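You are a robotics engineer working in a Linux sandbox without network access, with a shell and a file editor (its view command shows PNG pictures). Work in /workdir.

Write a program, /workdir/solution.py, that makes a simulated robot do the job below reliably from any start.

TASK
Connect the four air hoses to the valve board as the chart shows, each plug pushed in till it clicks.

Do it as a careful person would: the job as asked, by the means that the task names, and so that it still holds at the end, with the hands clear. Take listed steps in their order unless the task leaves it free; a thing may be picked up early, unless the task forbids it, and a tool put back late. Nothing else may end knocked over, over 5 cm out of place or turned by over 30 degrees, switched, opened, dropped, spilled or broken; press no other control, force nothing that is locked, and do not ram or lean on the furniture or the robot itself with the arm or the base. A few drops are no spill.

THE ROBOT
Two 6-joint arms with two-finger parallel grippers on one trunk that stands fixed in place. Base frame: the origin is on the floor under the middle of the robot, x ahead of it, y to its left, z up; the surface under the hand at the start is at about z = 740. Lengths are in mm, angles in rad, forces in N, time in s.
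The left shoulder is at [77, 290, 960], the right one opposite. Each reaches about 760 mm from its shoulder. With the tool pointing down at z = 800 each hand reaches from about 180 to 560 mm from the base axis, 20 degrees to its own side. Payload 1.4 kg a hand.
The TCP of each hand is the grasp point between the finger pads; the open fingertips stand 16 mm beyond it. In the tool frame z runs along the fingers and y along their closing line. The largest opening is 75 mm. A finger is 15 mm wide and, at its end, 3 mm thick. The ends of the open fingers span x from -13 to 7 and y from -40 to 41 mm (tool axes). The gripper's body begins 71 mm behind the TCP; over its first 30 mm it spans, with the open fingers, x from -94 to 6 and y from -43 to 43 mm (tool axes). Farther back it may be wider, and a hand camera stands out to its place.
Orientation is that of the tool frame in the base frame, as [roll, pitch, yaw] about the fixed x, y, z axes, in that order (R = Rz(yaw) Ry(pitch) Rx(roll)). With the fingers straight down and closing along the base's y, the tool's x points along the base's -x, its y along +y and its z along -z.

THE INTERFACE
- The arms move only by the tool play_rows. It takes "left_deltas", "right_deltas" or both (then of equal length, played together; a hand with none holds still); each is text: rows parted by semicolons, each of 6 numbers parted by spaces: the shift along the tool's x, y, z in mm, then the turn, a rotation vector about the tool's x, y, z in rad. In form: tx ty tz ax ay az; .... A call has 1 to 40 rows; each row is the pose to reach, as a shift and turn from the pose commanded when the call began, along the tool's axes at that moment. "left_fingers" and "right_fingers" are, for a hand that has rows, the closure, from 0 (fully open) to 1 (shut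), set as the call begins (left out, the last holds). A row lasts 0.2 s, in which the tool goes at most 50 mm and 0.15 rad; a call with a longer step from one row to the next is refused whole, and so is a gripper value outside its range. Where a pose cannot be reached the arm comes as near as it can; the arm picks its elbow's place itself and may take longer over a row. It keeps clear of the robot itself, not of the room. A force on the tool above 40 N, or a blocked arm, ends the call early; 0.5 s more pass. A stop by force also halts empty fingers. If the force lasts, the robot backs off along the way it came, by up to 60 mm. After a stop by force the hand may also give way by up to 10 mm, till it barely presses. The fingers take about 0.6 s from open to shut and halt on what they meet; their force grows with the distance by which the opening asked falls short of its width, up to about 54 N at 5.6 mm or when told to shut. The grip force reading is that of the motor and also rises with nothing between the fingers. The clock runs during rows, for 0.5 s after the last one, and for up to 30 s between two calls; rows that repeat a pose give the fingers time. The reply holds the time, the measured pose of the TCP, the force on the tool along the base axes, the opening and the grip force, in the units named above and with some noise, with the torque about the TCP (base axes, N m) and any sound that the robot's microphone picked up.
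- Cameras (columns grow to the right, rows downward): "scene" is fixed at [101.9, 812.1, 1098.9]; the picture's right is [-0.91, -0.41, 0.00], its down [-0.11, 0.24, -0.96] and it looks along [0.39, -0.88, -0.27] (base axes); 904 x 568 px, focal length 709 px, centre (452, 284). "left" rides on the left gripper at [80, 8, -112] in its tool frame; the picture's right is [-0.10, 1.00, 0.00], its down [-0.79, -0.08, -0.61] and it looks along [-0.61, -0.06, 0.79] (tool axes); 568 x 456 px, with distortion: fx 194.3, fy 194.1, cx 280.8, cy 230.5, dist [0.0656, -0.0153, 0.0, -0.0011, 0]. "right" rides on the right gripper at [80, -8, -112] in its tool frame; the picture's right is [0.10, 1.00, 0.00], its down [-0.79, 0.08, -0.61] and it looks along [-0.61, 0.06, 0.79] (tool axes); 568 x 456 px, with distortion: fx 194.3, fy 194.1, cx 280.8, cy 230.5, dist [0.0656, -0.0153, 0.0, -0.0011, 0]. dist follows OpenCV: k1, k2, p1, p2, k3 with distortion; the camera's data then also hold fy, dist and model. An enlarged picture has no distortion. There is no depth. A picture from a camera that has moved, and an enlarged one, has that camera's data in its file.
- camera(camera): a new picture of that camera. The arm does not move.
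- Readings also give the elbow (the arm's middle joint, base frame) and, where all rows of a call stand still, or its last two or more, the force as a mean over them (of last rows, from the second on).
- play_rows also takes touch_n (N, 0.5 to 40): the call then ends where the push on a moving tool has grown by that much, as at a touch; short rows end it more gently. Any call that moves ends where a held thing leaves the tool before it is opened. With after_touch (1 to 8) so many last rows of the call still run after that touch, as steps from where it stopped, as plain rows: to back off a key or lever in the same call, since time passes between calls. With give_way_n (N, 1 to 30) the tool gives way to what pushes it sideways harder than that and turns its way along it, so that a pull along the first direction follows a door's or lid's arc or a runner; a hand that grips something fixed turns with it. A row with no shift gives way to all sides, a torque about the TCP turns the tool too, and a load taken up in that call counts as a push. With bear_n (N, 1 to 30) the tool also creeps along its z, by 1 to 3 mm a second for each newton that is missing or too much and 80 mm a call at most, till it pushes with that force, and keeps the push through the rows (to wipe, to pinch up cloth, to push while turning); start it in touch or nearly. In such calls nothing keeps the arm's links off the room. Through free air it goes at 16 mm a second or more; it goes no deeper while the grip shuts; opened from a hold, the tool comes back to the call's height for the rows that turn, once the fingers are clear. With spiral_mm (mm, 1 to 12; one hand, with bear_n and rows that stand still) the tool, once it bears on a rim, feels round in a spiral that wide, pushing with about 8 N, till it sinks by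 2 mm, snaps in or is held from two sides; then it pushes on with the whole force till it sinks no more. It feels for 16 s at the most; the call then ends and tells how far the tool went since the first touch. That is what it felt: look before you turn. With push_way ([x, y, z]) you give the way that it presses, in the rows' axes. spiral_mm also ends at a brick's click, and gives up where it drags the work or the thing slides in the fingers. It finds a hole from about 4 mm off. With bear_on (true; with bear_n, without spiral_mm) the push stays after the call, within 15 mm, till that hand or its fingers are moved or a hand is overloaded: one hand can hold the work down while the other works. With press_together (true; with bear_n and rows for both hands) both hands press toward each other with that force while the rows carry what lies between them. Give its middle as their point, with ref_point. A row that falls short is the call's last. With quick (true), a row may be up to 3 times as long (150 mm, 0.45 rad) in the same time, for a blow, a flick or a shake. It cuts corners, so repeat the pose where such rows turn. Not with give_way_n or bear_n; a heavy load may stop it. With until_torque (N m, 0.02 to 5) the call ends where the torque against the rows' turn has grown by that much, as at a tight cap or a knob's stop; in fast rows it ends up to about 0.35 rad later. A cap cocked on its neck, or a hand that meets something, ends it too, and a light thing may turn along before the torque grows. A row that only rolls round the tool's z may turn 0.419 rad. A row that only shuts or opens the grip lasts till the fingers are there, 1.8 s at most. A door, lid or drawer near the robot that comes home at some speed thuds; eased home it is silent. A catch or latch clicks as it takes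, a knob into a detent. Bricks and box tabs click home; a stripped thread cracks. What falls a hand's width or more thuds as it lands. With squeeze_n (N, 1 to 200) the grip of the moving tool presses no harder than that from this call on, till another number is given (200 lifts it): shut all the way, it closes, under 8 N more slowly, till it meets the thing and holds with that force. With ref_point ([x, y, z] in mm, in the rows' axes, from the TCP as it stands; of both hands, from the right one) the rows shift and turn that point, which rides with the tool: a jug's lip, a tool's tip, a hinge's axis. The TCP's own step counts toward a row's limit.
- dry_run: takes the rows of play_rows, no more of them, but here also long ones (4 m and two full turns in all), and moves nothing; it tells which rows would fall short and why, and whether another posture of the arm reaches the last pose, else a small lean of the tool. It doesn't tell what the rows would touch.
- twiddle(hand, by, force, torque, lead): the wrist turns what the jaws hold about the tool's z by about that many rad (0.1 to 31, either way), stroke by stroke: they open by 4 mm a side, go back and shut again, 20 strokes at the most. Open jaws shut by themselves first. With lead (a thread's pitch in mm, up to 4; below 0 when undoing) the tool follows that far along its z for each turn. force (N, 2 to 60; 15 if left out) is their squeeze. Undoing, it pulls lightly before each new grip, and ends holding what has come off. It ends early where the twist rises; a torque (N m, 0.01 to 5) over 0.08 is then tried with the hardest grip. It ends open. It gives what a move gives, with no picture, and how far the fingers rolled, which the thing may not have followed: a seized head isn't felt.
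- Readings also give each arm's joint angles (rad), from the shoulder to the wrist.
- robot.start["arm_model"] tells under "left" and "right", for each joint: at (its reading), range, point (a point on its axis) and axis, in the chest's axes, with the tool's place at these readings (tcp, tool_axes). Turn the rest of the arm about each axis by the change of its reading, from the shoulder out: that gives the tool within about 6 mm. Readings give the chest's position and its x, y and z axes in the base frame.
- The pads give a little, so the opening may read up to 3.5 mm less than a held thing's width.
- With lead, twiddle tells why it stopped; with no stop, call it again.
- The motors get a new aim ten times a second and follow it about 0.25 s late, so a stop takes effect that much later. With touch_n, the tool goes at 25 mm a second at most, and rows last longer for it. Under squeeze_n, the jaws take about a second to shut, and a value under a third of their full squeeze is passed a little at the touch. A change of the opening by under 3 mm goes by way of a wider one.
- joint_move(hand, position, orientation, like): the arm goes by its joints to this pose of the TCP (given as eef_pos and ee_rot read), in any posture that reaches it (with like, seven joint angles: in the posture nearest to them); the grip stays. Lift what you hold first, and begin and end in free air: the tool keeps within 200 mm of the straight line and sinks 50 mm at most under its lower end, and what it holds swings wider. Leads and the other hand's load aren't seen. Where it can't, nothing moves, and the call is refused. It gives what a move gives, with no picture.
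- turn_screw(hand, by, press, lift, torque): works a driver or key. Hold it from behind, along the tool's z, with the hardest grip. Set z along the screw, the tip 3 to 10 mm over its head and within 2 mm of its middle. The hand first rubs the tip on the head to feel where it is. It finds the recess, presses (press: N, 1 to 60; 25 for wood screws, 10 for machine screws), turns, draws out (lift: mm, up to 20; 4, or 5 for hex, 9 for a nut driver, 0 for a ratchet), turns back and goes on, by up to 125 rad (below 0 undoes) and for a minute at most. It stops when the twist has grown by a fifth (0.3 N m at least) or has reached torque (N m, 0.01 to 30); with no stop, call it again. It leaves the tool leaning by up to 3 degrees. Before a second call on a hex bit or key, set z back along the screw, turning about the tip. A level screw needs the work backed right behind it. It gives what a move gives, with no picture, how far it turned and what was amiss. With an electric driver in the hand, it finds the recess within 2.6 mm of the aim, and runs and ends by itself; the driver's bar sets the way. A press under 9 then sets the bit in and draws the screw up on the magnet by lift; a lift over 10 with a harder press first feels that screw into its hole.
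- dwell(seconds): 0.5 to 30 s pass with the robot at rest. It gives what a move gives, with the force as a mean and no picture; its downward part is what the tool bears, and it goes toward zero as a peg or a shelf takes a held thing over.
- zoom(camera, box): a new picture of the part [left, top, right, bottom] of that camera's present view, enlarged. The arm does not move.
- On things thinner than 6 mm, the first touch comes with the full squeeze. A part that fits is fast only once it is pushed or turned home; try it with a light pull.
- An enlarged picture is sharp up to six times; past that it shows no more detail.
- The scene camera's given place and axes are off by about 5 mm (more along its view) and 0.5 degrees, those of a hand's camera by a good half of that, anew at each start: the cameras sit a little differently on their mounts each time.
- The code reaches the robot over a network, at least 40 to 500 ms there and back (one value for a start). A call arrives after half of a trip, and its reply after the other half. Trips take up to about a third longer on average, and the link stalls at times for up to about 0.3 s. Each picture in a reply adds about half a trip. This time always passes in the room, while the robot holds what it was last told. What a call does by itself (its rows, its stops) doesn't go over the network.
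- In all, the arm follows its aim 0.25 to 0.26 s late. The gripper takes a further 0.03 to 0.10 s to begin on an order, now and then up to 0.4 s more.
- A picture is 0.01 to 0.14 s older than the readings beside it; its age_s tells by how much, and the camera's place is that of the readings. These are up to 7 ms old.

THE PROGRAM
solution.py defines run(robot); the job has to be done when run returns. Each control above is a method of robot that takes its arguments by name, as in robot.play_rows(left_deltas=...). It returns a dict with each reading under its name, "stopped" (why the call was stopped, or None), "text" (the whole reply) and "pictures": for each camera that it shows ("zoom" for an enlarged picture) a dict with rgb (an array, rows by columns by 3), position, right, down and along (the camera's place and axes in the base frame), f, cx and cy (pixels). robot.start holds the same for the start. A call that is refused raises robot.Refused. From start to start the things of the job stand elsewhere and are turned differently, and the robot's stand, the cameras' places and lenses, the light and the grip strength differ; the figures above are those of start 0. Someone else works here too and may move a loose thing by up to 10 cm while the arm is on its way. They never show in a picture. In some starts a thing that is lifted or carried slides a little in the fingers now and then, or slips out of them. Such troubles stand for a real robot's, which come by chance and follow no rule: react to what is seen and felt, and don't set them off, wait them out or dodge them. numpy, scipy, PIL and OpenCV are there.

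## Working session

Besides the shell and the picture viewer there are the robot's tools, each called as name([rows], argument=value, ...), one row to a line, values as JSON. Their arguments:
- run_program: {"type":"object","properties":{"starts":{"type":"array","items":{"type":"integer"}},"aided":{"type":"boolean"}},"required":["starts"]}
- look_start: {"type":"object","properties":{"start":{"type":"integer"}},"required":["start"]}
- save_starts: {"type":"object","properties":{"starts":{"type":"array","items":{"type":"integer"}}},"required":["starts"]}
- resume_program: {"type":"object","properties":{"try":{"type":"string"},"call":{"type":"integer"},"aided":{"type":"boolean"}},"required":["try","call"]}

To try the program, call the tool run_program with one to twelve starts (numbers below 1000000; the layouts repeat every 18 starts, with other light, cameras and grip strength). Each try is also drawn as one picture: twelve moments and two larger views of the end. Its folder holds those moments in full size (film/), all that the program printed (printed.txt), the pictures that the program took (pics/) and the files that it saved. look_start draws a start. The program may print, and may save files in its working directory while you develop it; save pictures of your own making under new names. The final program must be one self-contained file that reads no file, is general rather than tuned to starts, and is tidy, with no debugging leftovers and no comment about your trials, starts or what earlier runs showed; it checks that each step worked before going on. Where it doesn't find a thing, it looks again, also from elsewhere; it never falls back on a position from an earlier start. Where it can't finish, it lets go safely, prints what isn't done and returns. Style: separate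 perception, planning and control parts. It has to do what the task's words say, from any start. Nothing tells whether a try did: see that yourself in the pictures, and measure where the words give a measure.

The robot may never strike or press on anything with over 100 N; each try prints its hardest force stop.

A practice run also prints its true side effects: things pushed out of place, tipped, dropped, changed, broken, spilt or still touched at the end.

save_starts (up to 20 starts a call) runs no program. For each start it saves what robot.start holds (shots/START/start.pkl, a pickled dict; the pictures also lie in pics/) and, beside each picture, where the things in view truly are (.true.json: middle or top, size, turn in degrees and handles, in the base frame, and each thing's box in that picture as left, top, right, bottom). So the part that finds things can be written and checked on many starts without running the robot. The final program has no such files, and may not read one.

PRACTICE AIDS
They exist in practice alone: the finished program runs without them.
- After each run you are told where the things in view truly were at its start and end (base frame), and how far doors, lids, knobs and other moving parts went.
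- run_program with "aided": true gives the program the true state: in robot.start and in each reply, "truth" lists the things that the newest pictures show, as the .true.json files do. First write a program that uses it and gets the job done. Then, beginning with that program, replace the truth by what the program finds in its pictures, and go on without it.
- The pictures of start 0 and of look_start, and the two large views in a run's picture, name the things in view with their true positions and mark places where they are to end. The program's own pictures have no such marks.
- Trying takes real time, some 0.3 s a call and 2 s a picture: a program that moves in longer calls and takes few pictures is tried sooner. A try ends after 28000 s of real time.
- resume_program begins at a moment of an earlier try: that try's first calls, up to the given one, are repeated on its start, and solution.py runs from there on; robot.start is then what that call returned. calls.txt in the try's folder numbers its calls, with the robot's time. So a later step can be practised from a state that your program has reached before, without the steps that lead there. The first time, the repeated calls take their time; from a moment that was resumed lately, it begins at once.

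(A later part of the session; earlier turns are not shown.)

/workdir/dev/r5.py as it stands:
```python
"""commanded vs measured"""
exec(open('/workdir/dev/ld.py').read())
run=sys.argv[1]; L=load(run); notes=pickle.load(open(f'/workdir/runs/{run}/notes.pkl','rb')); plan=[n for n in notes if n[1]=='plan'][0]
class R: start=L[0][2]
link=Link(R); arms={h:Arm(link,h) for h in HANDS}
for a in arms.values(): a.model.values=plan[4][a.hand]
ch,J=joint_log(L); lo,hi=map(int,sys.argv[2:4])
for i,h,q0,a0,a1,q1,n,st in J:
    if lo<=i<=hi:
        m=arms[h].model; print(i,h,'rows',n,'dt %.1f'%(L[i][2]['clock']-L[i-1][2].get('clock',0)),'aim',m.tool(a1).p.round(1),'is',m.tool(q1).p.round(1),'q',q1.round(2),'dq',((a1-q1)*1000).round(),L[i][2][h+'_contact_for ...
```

```bash
cd /workdir/dev; python3 r5.py 025_start60 0 470 | grep right | cut -c1-200 | awk 'NR>14' | tail -75; grep -n "TEXT" ../runs/025_start60/dbg.txt | awk -F: '{print $2 $3 $4}' | awk '$1<470' | cut -c1-260
```

```text
73 right rows 9 dt 144.7 aim [-207.8 -392.   242.2] is [-200.7 -391.9  241.2] q [-0.34  0.03  1.8   1.34  1.57 -0.34] dq [ -2. -20.  17.  10.   7. -18.] [3.4, -1.2, 1.7] None
90 right rows 9 dt 2.6 aim [-110.3 -164.9  228.6] is [-110.9 -166.2  229.5] q [0.36 0.41 1.37 1.38 1.55 0.33] dq [ -2.  15. -16.  13.  -8.  13.] [-3.9, -0.7, -1.4] None
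96 right rows 6 dt 2.0 aim [-189.2 -254.3  200.9] is [-189.6 -251.   200.6] q [0.18 0.04 1.95 1.17 1.56 0.16] dq [ -5. -14.  11. -12.  11. -13.] [4.0, 1.0, 1.8] None
102 right rows 7 dt 2.3 aim [-121. -125.  168.] is [-120.7 -128.6  168.8] q [0.45 0.54 1.45 1.26 1.53 0.42] dq [ -0.  16. -16.  12. -17.  12.] [-3.8, -3.1, -0.6] None
107 right rows 11 dt 221.2 aim [-199.7 -391.3  248.8] is [-200.9 -389.8  240.5] q [-0.33  0.02  1.8   1.33  1.57 -0.34] dq [ -6. -15. -21.  13.  -7. -20.] [0.5, -0.3, -2.0] None
123 right rows 9 dt 2.6 aim [-110.3 -164.9  228.6] is [-112.1 -168.   228.6] q [0.36 0.41 1.38 1.37 1.55 0.33] dq [  2.  22. -29.  18.  -5.  17.] [-4.6, -2.0, -2.7] None
129 right rows 6 dt 2.0 aim [-189.2 -254.3  200.9] is [-189.4 -251.3  201.1] q [0.17 0.04 1.95 1.18 1.56 0.16] dq [ -3. -16.  14. -15.  11. -11.] [2.2, 1.5, 1.6] None
135 right rows 7 dt 2.2 aim [-121. -125.  168.] is [-121.9 -128.5  169.9] q [0.45 0.53 1.45 1.26 1.52 0.42] dq [  0.  20. -19.  10. -13.  13.] [-4.6, -3.1, -1.5] None
140 right rows 11 dt 291.8 aim [-199.9 -391.9  248.8] is [-201.5 -390.8  241.1] q [-0.34  0.03  1.8   1.34  1.57 -0.34] dq [ -1. -17. -18.   8.  -2. -16.] [-0.4, 0.7, -2.5] None
144 right rows 20 dt 4.9 aim [-187.5  176.5   70.9] is [-182.3  177.3   83.7] q [ 1.07  0.91  1.13  0.7   1.27 -0.59] dq [  5.  20.  13. -14. -12. -14.] [0.4, 0.5, 1.8] None
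146 right rows 22 dt 316.2 aim [-199.7 -394.8  241.8] is [-201.3 -391.3  239.3] q [-0.34  0.03  1.8   1.34  1.56 -0.35] dq [  1.  11. -20.  11.  15. -10.] [-3.1, 1.2, -1.8] None
163 right rows 9 dt 2.7 aim [-110.3 -164.9  228.6] is [-112.2 -166.4  228.9] q [0.36 0.41 1.38 1.38 1.55 0.33] dq [ -2.  18. -23.  14.  -4.  13.] [-4.7, -2.2, -2.7] None
168 right rows 9 dt 365.7 aim [-207.8 -392.   242.2] is [-201.1 -391.5  240.5] q [-0.34  0.03  1.8   1.34  1.57 -0.34] dq [ -2. -19.  14.  11.   9. -14.] [3.5, -1.1, 1.4] None
184 right rows 9 dt 2.6 aim [-110.3 -164.9  228.6] is [-111.7 -167.2  229. ] q [0.36 0.41 1.38 1.37 1.55 0.33] dq [  2.  20. -25.  17.  -3.  12.] [-2.7, -1.6, -1.5] None
189 right rows 9 dt 418.2 aim [-207.8 -392.   242.2] is [-201.2 -391.7  240.6] q [-0.34  0.03  1.8   1.34  1.57 -0.35] dq [ -0. -20.  15.  10.  11. -13.] [3.8, -0.4, 1.9] None
206 right rows 9 dt 2.6 aim [-110.3 -164.9  228.6] is [-111.8 -166.   229.3] q [0.36 0.41 1.37 1.38 1.55 0.34] dq [ -3.  15. -17.  11.  -6.   9.] [-4.9, -1.2, -2.0] None
211 right rows 9 dt 467.9 aim [-207.8 -392.   242.2] is [-201.6 -392.2  240.9] q [-0.34  0.03  1.8   1.34  1.57 -0.35] dq [  2. -17.  13.  11.  10. -13.] [3.9, -1.4, 1.2] None
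264 right rows 9 dt 2.6 aim [-110.3 -164.9  228.6] is [-110.6 -167.9  229.7] q [0.36 0.41 1.37 1.38 1.55 0.33] dq [  3.  13. -12.   8.  -6.  17.] [-4.6, -1.4, -1.4] None
269 right rows 9 dt 631.5 aim [-207.8 -392.   242.2] is [-201.9 -391.7  240.9] q [-0.34  0.02  1.8   1.34  1.57 -0.35] dq [ -1. -15.  11.  11.   9. -12.] [2.9, -1.0, 2.1] None
285 right rows 9 dt 2.6 aim [-110.3 -164.9  228.6] is [-111.3 -168.6  229.8] q [0.35 0.41 1.38 1.38 1.55 0.33] dq [  4.  19. -21.  12.  -5.  19.] [-4.5, -1.1, -2.1] None
291 right rows 6 dt 2.0 aim [-189.2 -254.3  200.9] is [-188.5 -250.4  201.8] q [0.18 0.04 1.94 1.17 1.56 0.17] dq [ -5. -15.  17. -14.  11. -18.] [2.1, 1.1, 0.4] None
296 right rows 7 dt 692.9 aim [-199.7 -394.8  241.8] is [-201.7 -391.7  240.4] q [-0.34  0.02  1.81  1.33  1.57 -0.34] dq [ -1.  18. -22.  13.   8. -17.] [-3.1, 0.9, -2.7] None
313 right rows 9 dt 2.7 aim [-110.3 -164.9  228.6] is [-111.5 -167.8  229. ] q [0.36 0.41 1.38 1.38 1.55 0.33] dq [  2.  16. -19.  11.  -6.  15.] [-4.5, -1.6, -3.1] None
319 right rows 15 dt 4.2 aim [-64.8 203.1  66.5] is [-60.1 203.3  82. ] q [ 0.94  1.12  0.83  0.55  1.51 -0.08] dq [  4.  21.  13. -16. -11. -10.] [0.7, 0.5, 1.4] None
321 right rows 5 dt 747.9 aim [-66.  202.6  22.4] is [-61.6 206.2  40.9] q [0.96 1.17 0.88 0.43 1.6  0.05] dq [  6.  24.  19. -20.  15.  11.] [0.4, -0.1, 1.8] None
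323 right rows 10 dt 752.1 aim [-58.8 206.5  36.7] is [-58.9 206.   39.5] q [0.96 1.17 0.9  0.4  1.6  0.05] dq [ 1.  8. -4. -3.  1. -4.] [-0.3, 0.2, 0.7] None
324 right rows 10 dt 2.8 aim [-59.7 206.   31.7] is [-59.5 206.6  38.2] q [0.96 1.17 0.9  0.4  1.6  0.05] dq [ 0. 14. -3. -4.  0. -7.] [-1.0, -2.4, 0.9] None
325 right rows 10 dt 2.9 aim [-60.1 204.9  27.9] is [-59.1 205.8  36.5] q [0.96 1.18 0.9  0.4  1.6  0.05] dq [ 2. 17. -2. -6.  2. -6.] [-0.3, 0.4, 1.0] None
326 right rows 9 dt 2.7 aim [-68.3 198.3 -18.8] is [-62.8 204.4  15.8] q [0.97 1.21 0.91 0.38 1.6  0.05] dq [  6.  57.  17. -44.  13.  -5.] [-2.9, -6.1, 8.0] None
327 right rows 6 dt 2.3 aim [-68.3 198.3 -18.8] is [-61.2 209.3  15.6] q [0.97 1.22 0.91 0.35 1.6  0.05] dq [  4.  51.  17. -15.  13.  -6.] [-2.7, -5.1, 7.2] None
328 right rows 9 dt 2.6 aim [-59.3 197.   85.3] is [-65.4 191.2  57.4] q [0.96 1.08 0.99 0.43 1.6  0.04] dq [ -5. -37. -21.  14. -10. -12.] [-1.9, -0.7, -2.4] None
329 right rows 19 dt 4.6 aim [ -79.6 -148.4   83.9] is [ -82.8 -146.2   77.1] q [ 0.52  0.28  2.3  -0.    1.87  0.41] dq [ -3. -24.  13. -16.  17.  12.] [3.5, 1.9, -2.3] None
330 right rows 5 dt 1.9 aim [ -56.6 -142.9   50.2] is [ -62.  -144.8   51.9] q [ 0.5   0.41  2.26 -0.11  1.86  0.38] dq [ -5.  18. -16. -11.  -9.  -9.] [-1.6, 0.9, 2.1] None
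331 right rows 5 dt 1.8 aim [ -49.1 -146.    46.9] is [ -49.7 -144.7   51. ] q [ 0.48  0.44  2.21 -0.09  1.85  0.37] dq [ -5.  17. -14.  11.  -7. -14.] [-3.0, -0.9, 0.8] None
332 right rows 10 dt 2.8 aim [ -49.5 -144.3   52.4] is [ -50.6 -144.5   51. ] q [ 0.48  0.44  2.21 -0.09  1.85  0.37] dq [ 1. -2. -1. -2.  4. -4.] [1.3, 0.5, -1.6] None
333 right rows 10 dt 2.8 aim [ -47.9 -143.9   58.1] is [ -51.  -143.9   53.9] q [ 0.48  0.43  2.22 -0.09  1.85  0.37] dq [-1. -8. -4. -0.  6. -0.] [-0.4, -0.3, -1.0] None
334 right rows 10 dt 2.9 aim [ -46.1 -144.    61.2] is [ -49.5 -144.2   56. ] q [ 0.48  0.43  2.22 -0.09  1.85  0.38] dq [ -0. -10.  -6.   2.   8.  -1.] [0.0, 0.2, -0.1] None
336 right rows 4 dt 785.1 aim [ -37.8 -145.4   75.6] is [ -44.7 -147.6   62.7] q [ 0.46  0.42  2.18 -0.03  1.84  0.37] dq [ -6. -26. -16.  13. -11. -14.] [-0.2, 0.3, -3.4] None
337 right rows 10 dt 2.8 aim [ -44.  -146.7   64.5] is [ -44.2 -146.9   65.2] q [ 0.46  0.41  2.18 -0.03  1.84  0.37] dq [ 1.  3. -1. -1.  2. -3.] [-0.7, 0.0, 0.4] None
338 right rows 10 dt 2.8 aim [ -46.9 -146.7   59.4] is [ -46.4 -147.2   61.8] q [ 0.46  0.42  2.18 -0.03  1.83  0.37] dq [ 2.  7. -0. -4. -0. -4.] [-0.2, 1.0, 0.5] None
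339 right rows 10 dt 2.8 aim [ -47.7 -146.4   57.4] is [ -47.7 -146.    60.7] q [ 0.47  0.42  2.18 -0.04  1.83  0.37] dq [-1. 11. -1. -6. -1. -5.] [-2.3, -1.5, 1.1] None
340 right rows 4 dt 1.7 aim [ -12.9 -144.5   67.7] is [ -40.  -148.4   55.8] q [ 0.45  0.45  2.15 -0.03  1.83  0.36] dq [-14.  15. -37. -68.  12. -13.] [-8.6, -1.4, 1.2] None
341 right rows 18 dt 4.4 aim [ -15.6 -157.2   51.7] is [ -40.3 -149.5   44.2] q [ 0.45  0.49  2.16 -0.07  1.82  0.36] dq [  -9.   17.   -4. -102.   86.    7.] [-4.8, 1.2, 2.7] None
342 right rows 8 dt 2.4 aim [ -12.7 -147.    51.9] is [ -40.2 -149.9   42.1] q [ 0.45  0.49  2.16 -0.07  1.82  0.36] dq [-15.  20. -36. -74.  14. -14.] [-9.5, -1.5, 3.2] None
343 right rows 24 dt 5.6 aim [ -11.3 -128.2   88.8] is [ -38.3 -144.7   57.5] q [ 0.45  0.46  2.14 -0.03  1.81  0.36] dq [ -1. -37. -35. -57. -17.   8.] [-1.5, -1.5, -4.6] None
344 right rows 8 dt 2.5 aim [ -13.  -141.8   65. ] is [ -33.2 -145.5   55.8] q [ 0.45  0.47  2.14 -0.05  1.82  0.36] dq [ -3.  13. -33. -44.  25.  -4.] [-6.4, -2.4, 2.3] None
345 right rows 13 dt 3.4 aim [  -8.5 -142.9   63.8] is [ -27.5 -145.6   55.3] q [ 0.44  0.48  2.12 -0.05  1.82  0.36] dq [ -6.  13. -32. -39.  18.  -9.] [-8.3, -1.2, 3.8] None
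346 right rows 1 dt 1.0 aim [ -27.5 -145.6   55.3] is [ -28.4 -145.2   55.3] q [ 0.44  0.48  2.12 -0.05  1.82  0.36] dq [-2.  1. -1. -2.  0. -1.] [-3.1, 0.3, 2.8] None
347 right rows 6 dt 2.2 aim [ -27.5 -145.6   55.3] is [ -28.3 -145.3   55.3] q [ 0.44  0.48  2.12 -0.05  1.82  0.36] dq [-1.  1.  1. -6.  2. -1.] [-0.6, -0.2, 1.2] None
348 right rows 7 dt 2.2 aim [ -40.1 -141.1  128.9] is [ -44.9 -144.2  116.1] q [0.46 0.28 2.11 0.16 1.83 0.37] dq [  6. -18. -25.  24.  14.  14.] [-0.5, -0.9, -2.4] None
349 right rows 12 dt 3.3 aim [-199.7 -394.8  241.8] is [-201.5 -391.1  240.8] q [-0.34  0.03  1.8   1.34  1.57 -0.34] dq [  0.  14. -17.   8.  14. -16.] [-3.2, 1.5, -2.2] None
351 right rows 9 dt 2.6 aim [-110.3 -164.9  228.6] is [-112.8 -166.5  228.8] q [0.36 0.41 1.38 1.37 1.55 0.33] dq [ -1.  21. -28.  16.  -3.  11.] [-4.3, -2.2, -2.2] None
356 right rows 9 dt 838.6 aim [-207.8 -392.   242.2] is [-201.  -392.5  241.2] q [-0.34  0.02  1.8   1.34  1.57 -0.34] dq [ -0. -16.  14.  13.   6. -16.] [4.0, -0.8, 1.3] None
390 right rows 9 dt 2.6 aim [-110.3 -164.9  228.6] is [-105.2 -169.2  229.1] q [0.35 0.42 1.36 1.37 1.56 0.33] dq [ 11.   5.  -1.  16. -10.  12.] [-5.7, -2.8, -1.7] None
395 right rows 9 dt 930.9 aim [-207.8 -392.   242.2] is [-196.4 -391.9  239.1] q [-0.33  0.04  1.79  1.32  1.57 -0.33] dq [ -6. -30.  21.  23.   7. -31.] [4.4, -1.4, 1.0] None
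428 right rows 10 dt 2.8 aim [-110.3 -164.9  228.6] is [ -98.1 -169.   226.6] q [0.34 0.45 1.33 1.38 1.56 0.33] dq [ 17. -23.  29.  13. -11.  10.] [-5.0, -2.1, -1.6] None
433 right rows 9 dt 1021.3 aim [-207.8 -392.   242.2] is [-194.4 -391.6  237.1] q [-0.33  0.04  1.8   1.31  1.57 -0.32] dq [ -8. -35.  18.  33.   6. -44.] [3.9, -1.2, 2.0] None
464 right rows 10 dt 2.9 aim [-110.3 -164.9  228.6] is [ -98.5 -167.9  227.7] q [0.34 0.45 1.33 1.38 1.56 0.34] dq [ 14. -19.  28.  15. -12.   8.] [-4.1, -2.0, -1.8] None
469 right rows 9 dt 1111.4 aim [-207.8 -392.   242.2] is [-193.8 -390.6  236.8] q [-0.33  0.04  1.8   1.31  1.57 -0.31] dq [-10. -34.  16.  37.   9. -45.] [3.1, 0.4, 0.5] None
258   TEXT heard snap
345   TEXT heard snap
380   TEXT heard snap
381   TEXT stopped in row 9 (left hand) the arm was blocked; the commanded pose is now the measured one
383   TEXT stopped in row 9 (left hand) the arm was blocked; the commanded pose is now the measured one
419   TEXT heard snap
421   TEXT stopped in row 8 (left hand) the arm was blocked; the commanded pose is now the measured one
457   TEXT heard snap
```

```bash
cd /workdir/runs; grep -h -B3 -A3 "stopped" 025_start57/dbg.txt 025_start44/dbg.txt 025_start47/dbg.txt 025_start50/dbg.txt 024_start3[78]/dbg.txt 024_start4[03]/dbg.txt | cut -c1-230 | head -80; echo; grep -h " down \| shut " 025_start*/dbg.txt | sed 's/.*\(down\|shut\) \(\[[^]]*\]\).*F \(\[[^]]*\]\).*/\1 \2 \3/' | paste - - | awk '{print}' | head -70
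```

```text
371   approach [-178.8  -30.     7.7] h -88 q 0.64 grip [38.  0.  0.] gap 26 cost 0.0 was 0.0
373   pick [-178.4  -29.1    7.2] [ 0.9 -0.5] h -88 q 0.72
376   down [-1.1  1.9  0.4] [0.4 0.6 0.2] F [-2.0, 4.1, 11.5] gap 25.7 0.2
377   TEXT stopped in row 1 (left hand): the force on the tool passed its limit at 40 N (the readings are from after the stop); the commanded pose is now the measured one
377   shut [-0.3  0.7  1.5] [0.1 0.5 0.2] F [-0.1, 0.7, 2.2] gap 15.3 55.9
386   held [-17.9   3.6  17.9] change [17.6  3.6  8. ] [-16.4   6.6   1.2] q 0.32
386 >> Setback: the red plug sits badly in the fingers.
--
436   approach [-193.7  277.8    8.3] h 103 q 0.73 grip [ 33.  -8. -16.] gap 32 cost 1.4 was 0.9
438   pick [-193.8  278.8    7.9] [-1.1 -0.4] h 103 q 0.77
441   down [-5.   2.5  0.1] [ 0.4  0.8 -0.1] F [-2.5, -2.2, 14.8] gap 32.5 0.0
442   TEXT stopped in row 1 (left hand): the force on the tool passed its limit at 40 N (the readings are from after the stop); the commanded pose is now the measured one
442   shut [-7.3  2.5  0.1] [ 0.6  1.7 -0.6] F [0.6, -1.0, 0.3] gap 23.4 0.0
442 >> Setback: the fingers have no proper hold on the red hose.
453 PLUGS r(-201,276,107;0.5) cpu 113 real 1190
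--
416     tip shove 13.0 [6.1 1.6 0.3] F [-7.9, 0.1, 1.3]
417   TEXT heard: snap
417     tip shove 24.0 [10.3  1.8  0.6] F [-8.0, 1.2, 0.6]
418   TEXT stopped in row 8 (left hand): the arm was blocked; the commanded pose is now the measured one
418     tip shove 28.0 [12.1  2.1  2.3] F [1.2, -1.7, 0.4]
418 >> The red hose has clicked into C1.
429 PLUGS  cpu 100 real 1048
--
203   pick [-106.   -38.7    9.2] [-0.3  0.2] h -92 q 0.60
207   down [ 1.6 -4.1  0.5] [-0.7 -0.7 -0.4] F [-2.1, 1.7, 6.7] gap 24.6 0.0
208   shut [ 2.8 -5.3  0.5] [-1.2 -0.7 -0.4] F [-0.6, 2.2, 5.1] gap 15.4 58.3
210   TEXT stopped in row 23 (left hand): the held thing left the tool; the commanded pose is now the measured one
210 >> Setback: the blue plug's way to the board is barred.
221 PLUGS r(-187,-29,-98;1.2) r(-186,309,90;0.6) y(-171,-44,-106;1.5) y(-129,291,85;0.8) b(-106,-15,-79;1.7) b(-87,316,65;1.1) cpu 49 real 507
221 STEP right blue [-106.  -15.    7.] Plug port 1A place None grip [38. -8. 16.] gap 32 cost 2.4
--
230   TEXT heard: snap
230     tip shove 24.0 [10.1  3.2  0.6] F [-7.8, 2.1, 1.0]
231     tip shove 28.0 [10.1  3.   0.6] F [-8.5, 3.0, 1.2]
232   TEXT stopped in row 8 (left hand): the arm was blocked; the commanded pose is now the measured one
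232     tip shove 32.0 [12.1  3.3  2.4] F [-2.5, -3.4, 3.0]
232 >> The blue hose has clicked into 1A.
243 PLUGS r(-149,-29,-90;1.3) r(-73,269,20;1.2) y(-200,-28,-96;1.6) y(-195,310,93;0.6) b(-63,318,82;0.9) cpu 60 real 571
--
164   pick [-102.1  -19.3    7.5] [-0.7 -0.4] h -91 q 0.75
168   down [-0.6 -0.3 -0.8] [-0.2  0.5 -0. ] F [-4.7, 3.6, 3.9] gap 21.6 0.8
169   shut [ 1.7 -2.  -0.3] [-0.7 -0.  -0. ] F [-2.8, 2.1, 2.9] gap 14.3 51.1
170   TEXT stopped in row 8 (left hand): the held thing left the tool; the commanded pose is now the measured one
170 >> Setback: the blue hose slipped out.
181 PLUGS r(-163,92,107;2.2) r(-75,-234,-75;1.1) y(-143,-18,-89;1.5) y(-197,317,97;0.6) b(-104,-13,-89;1.7) b(-107,325,96;0.6) cpu 63 real 466
181 STEP left blue [-104.  -13.    7.] Plug port 1A place None grip [36.  0.  0.] gap 26 cost 1.2

down [-1.1 -2.4  1.4] [-4.0, 0.9, 8.5]	shut [ 0.  -2.1  0.7] [-3.8, 0.9, 8.8]
down [-0.4  1.3 -1.6] [-5.6, 2.2, 6.5]	shut [ 1.5  1.  -2.2] [-3.1, 1.3, 4.3]
down [-1.5  0.1  0. ] [-0.4, 1.5, 10.3]	shut [-1.  -0.4  0.3] [-0.9, 1.5, 11.9]
down [ 0.3  2.6 -0.7] [-2.4, 0.0, 8.6]	shut [ 2.2  2.3 -0.9] [-2.2, -1.1, 9.0]
down [-2.   2.4 -0.2] [-1.5, -0.1, 9.6]	shut [ 0.1  2.7 -0.5] [-1.7, -0.5, 9.4]
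down [-2.7  2.  -0.4] [0.2, -0.3, 9.1]	shut [ 0.5  0.7 -0.8] [-2.1, 0.5, 9.4]
down [-2.5  0.1 -1. ] [-0.3, 2.5, 8.9]	shut [-1.1 -1.7 -0.8] [-0.2, 1.3, 6.8]
down [-1.3  0.8 -0.3] [-0.3, -0.4, 11.0]	shut [ 1.   0.5 -0.4] [-0.7, -0.3, 12.5]
down [-0.1  1.6 -0.3] [-1.2, -0.7, 9.0]	shut [ 0.8  1.5 -0.3] [-2.0, -1.3, 9.8]
down [-1.3 -1.2 -0.2] [-1.5, 1.7, 11.2]	shut [ 0.4 -1.6 -0.5] [-1.6, 0.9, 11.1]
down [-0.4 -0.8 -0.2] [-1.2, 0.3, 7.8]	shut [ 1.3 -1.2 -0.3] [-0.5, 0.7, 9.0]
down [-1.2  1.5  1.8] [-1.8, 1.1, 9.8]	shut [-5.1  0.6  2.1] [-3.5, 0.3, 15.2]
down [-2.7  0.6  0.2] [-3.0, -0.1, 10.2]	shut [-2.3  2.8 -1.4] [-2.7, -0.6, 7.5]
down [-4.   0.5  0.7] [-2.3, -2.2, 11.5]	shut [1.  3.3 1.3] [-2.8, -1.1, 12.4]
down [-0.8  0.2 -0.1] [-1.8, -0.9, 8.0]	shut [ 0.7  0.2 -0.1] [-0.4, -1.4, 7.7]
down [-2.1 -0.2 -0.2] [-0.5, 2.3, 10.6]	shut [ 0.7 -0.5 -0.4] [-0.1, 1.4, 9.8]
down [-2.3 -1.5 -0.1] [-1.2, 1.1, 10.3]	shut [-1.9 -0.2 -0.1] [-2.0, 0.8, 11.0]
down [-2.9  1.4 -1. ] [-1.8, -2.3, 7.8]	shut [-0.5  1.9 -1.1] [-1.5, -1.8, 8.5]
down [-5.5  3.7 -0.3] [-1.8, 3.5, 10.8]	shut [-1.2 -2.2 -0.5] [0.2, 2.0, 8.1]
down [-4.1  2.1 -0.7] [0.0, 0.1, 8.5]	shut [-2.3  2.9 -1.3] [-0.4, -0.6, 6.4]
down [-1.3  0.2  1. ] [-1.6, 0.1, 13.2]	shut [-0.8 -0.1  1.1] [0.0, 1.2, 14.4]
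down [-1.7  0.   0.5] [-0.5, 1.2, 10.7]	shut [-1.3 -0.4  0.6] [-0.4, 1.5, 12.0]
down [-3.5  1.6 -0.1] [-2.1, 1.8, 8.7]	shut [-3.   1.3 -0.1] [-2.6, 2.2, 10.2]
down [-1.8  0.2  0.9] [-4.3, 5.1, 9.1]	shut [-1.3 -0.9  1. ] [-2.9, 5.3, 7.9]
down [-1.4 -0.5  0.6] [-1.8, 1.0, 10.4]	shut [-1.  -0.6  0.5] [-1.5, 0.8, 11.4]
down [-2.1 -3.3 -0.1] [-4.7, -6.6, 7.7]	shut [ 1.5 -0.9 -0.3] [-3.9, -5.0, 6.7]
down [-3.7  0.5  0. ] [-2.5, 3.8, 9.7]	shut [-2.3 -1.7 -0.3] [-1.4, 3.4, 8.8]
down [-2.3 -0.4  1.1] [-1.2, 1.8, 12.1]	shut [-0.9 -0.4  0.6] [-1.4, -0.3, 12.0]
down [-1.7  1.8  0.6] [-0.8, -3.6, 9.4]	shut [-1.8  3.1 -1.1] [-0.9, -2.4, 5.4]
down [-1.9 -0.5  0.6] [-0.2, 0.9, 7.7]	shut [ 1.  -1.  -0.4] [1.2, 0.7, 7.3]
down [ 0.5 -0.9 -0.1] [-2.1, 0.9, 8.6]	shut [ 1.2 -0.8 -0.4] [-0.6, 0.9, 9.3]
down [-2.4  0.6 -0.2] [-0.7, 6.1, 12.1]	shut [-1.3 -1.2 -0.1] [-1.0, 3.9, 9.8]
down [-0.3 -0.7  0.2] [-0.7, 0.0, 10.0]	shut [ 1.3 -0.9  0.1] [0.1, -0.8, 11.9]
down [-1.9  0.8 -1.1] [-3.7, 3.1, 7.5]	shut [-0.8  0.1 -0.9] [-1.8, 2.1, 7.9]
down [-3.7  0.5  0.7] [-1.2, 0.6, 13.4]	shut [-0.6  0.4  0.5] [-1.6, 2.1, 12.7]
down [-1.   1.7 -0.2] [-1.0, 0.0, 5.5]	shut [ 0.   1.1 -1.3] [-1.0, 0.3, 5.3]
down [-0.1 -0.2  0.1] [-0.8, 0.3, 7.8]	shut [ 0.9 -0.9 -0.1] [0.2, 0.3, 7.8]
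down [-2.   0.2 -0.6] [-0.4, -2.2, 7.3]	shut [-0.1 -0.3 -1.4] [1.2, -1.2, 6.9]
down [-0.8  0.4  0. ] [-3.9, 0.8, 8.5]	shut [ 1.   0.1 -0.1] [-1.6, -0.5, 11.0]
down [ 1.6 -4.1  0.5] [-2.1, 1.7, 6.7]	shut [ 2.8 -5.3  0.5] [-0.6, 2.2, 5.1]
down [ 0.6  0.2 -2.6] [-3.4, -4.2, 2.6]	shut [ 1.9  0.8 -4. ] [-3.3, -3.4, 1.5]
down [-1.1 -1.1 -1.4] [-3.7, 0.2, 7.7]	shut [ 0.  -1.  -1.5] [-2.2, -0.4, 8.1]
down [ 0.5 -2.6 -1.4] [-2.3, -2.6, 2.0]	shut [ 0.9 -2.3 -1.4] [-0.9, -0.9, 2.5]
down [ 0.9  1.3 -2.4] [-1.0, -1.3, 4.1]	shut [ 0.5  1.1 -2.4] [-0.9, 0.3, 5.6]
down [-0.6  1.4 -0.9] [-0.6, 1.9, 9.1]	shut [ 0.7 -0.3 -1.1] [-0.6, 2.1, 6.3]
down [-1.3  0.3 -1.2] [-1.3, 0.9, 8.9]	shut [-0.4  0.2 -1.2] [-2.5, 0.7, 9.3]
down [-0.4  0.2  0.4] [-2.2, -1.1, 7.8]	shut [ 0.7 -0.6  0.1] [-0.6, -1.5, 8.6]
down [-2.  -1.3 -0.3] [-2.5, -1.4, 6.7]	shut [-0.7 -1.3 -0.3] [-0.8, 0.4, 7.5]
down [-1.2 -0.7  0.6] [-1.0, -1.5, 7.2]	shut [0.6 0.3 0.7] [-2.1, -3.2, 6.9]
down [0.7 1.1 0. ] [-0.4, -0.3, 8.7]	shut [ 0.7  0.9 -0.1] [-1.7, 0.1, 8.5]
down [-0.8  0.2  0.8] [-1.8, 1.3, 13.4]	shut [ 0.4 -0.3  0.6] [-1.0, 1.9, 14.6]
down [-2.5  0.6 -0.4] [-1.2, 1.3, 8.2]	shut [ 0.8  0.3 -0.2] [0.2, 1.8, 8.0]
down [-5.   0.8 -0. ] [-3.0, 4.2, 8.0]	shut [-2.  -0.8 -0.1] [-2.5, 3.5, 7.5]
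down [-0.6 -0.4 -1.2] [0.0, 0.3, 4.7]	shut [ 1.4 -0.2 -1.1] [-1.4, 0.1, 5.3]
down [ 0.1  1.8 -0.4] [-2.8, 4.1, 11.4]	shut [ 1.7 -0.9 -0.4] [-0.9, 3.1, 10.1]
down [-0.8  1.2  0.1] [-3.8, -2.4, 10.6]	shut [ 0.5  1.  -0.1] [-4.3, -3.0, 10.8]
down [-0.   0.9 -0.3] [-1.5, -3.1, 10.6]	shut [ 2.6  1.1 -0.3] [-0.2, -2.3, 11.2]
down [-2.4 -0.3  1.7] [-0.2, 1.4, 8.8]	shut [-1.5  0.4  0.4] [1.6, 1.0, 7.5]
down [-1.9 -1.2 -0.4] [-1.9, 0.1, 6.7]	shut [-0.5 -0.6 -0.3] [-3.3, -1.2, 6.3]
down [-1.2 -0.4  1. ] [-1.8, 2.9, 15.2]	shut [-0.3 -0.6  1.1] [-2.6, 2.9, 16.5]
down [-2.6  1.5  1.5] [-5.0, 1.2, 12.8]	shut [-3.5  1.1  0.6] [-5.2, -0.1, 11.9]
down [-0.8 -0.1  0.7] [-1.8, 0.0, 10.8]	shut [-0.4 -0.3  0.7] [-1.7, 0.8, 12.3]
down [-2.3  0.   0.2] [-2.3, -4.5, 8.9]	shut [-1.9  2.2  0. ] [-2.0, -4.1, 7.9]
down [-1.3  0.3 -0.1] [-0.1, 2.6, 9.2]	shut [ 0.8 -3.  -0.6] [-1.0, 2.3, 6.0]
down [-2.1 -0.2  0.7] [-1.3, 3.2, 11.5]	shut [-1.7 -0.4  0.7] [-2.2, 2.0, 11.4]
down [-1.6  1.2  0.6] [-0.9, 5.7, 14.1]	shut [ 0.2 -3.3  0.6] [-1.4, 2.0, 8.2]
down [-1.6  1.5  0.4] [-2.6, -3.0, 11.3]	shut [-0.1  1.4  0.3] [-2.4, -3.0, 10.8]
down [-1.9  0.9  0.7] [-2.0, 0.9, 14.0]	shut [-1.8  0.8  0.6] [-2.2, 1.2, 14.8]
down [-0.9 -3.1 -0.9] [-2.8, -6.1, 7.6]	shut [-0.2 -1.4 -1.1] [-2.2, -4.3, 7.1]
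down [-1.1  1.9  0.4] [-2.0, 4.1, 11.5]	shut [-0.3  0.7  1.5] [-0.1, 0.7, 2.2]
```

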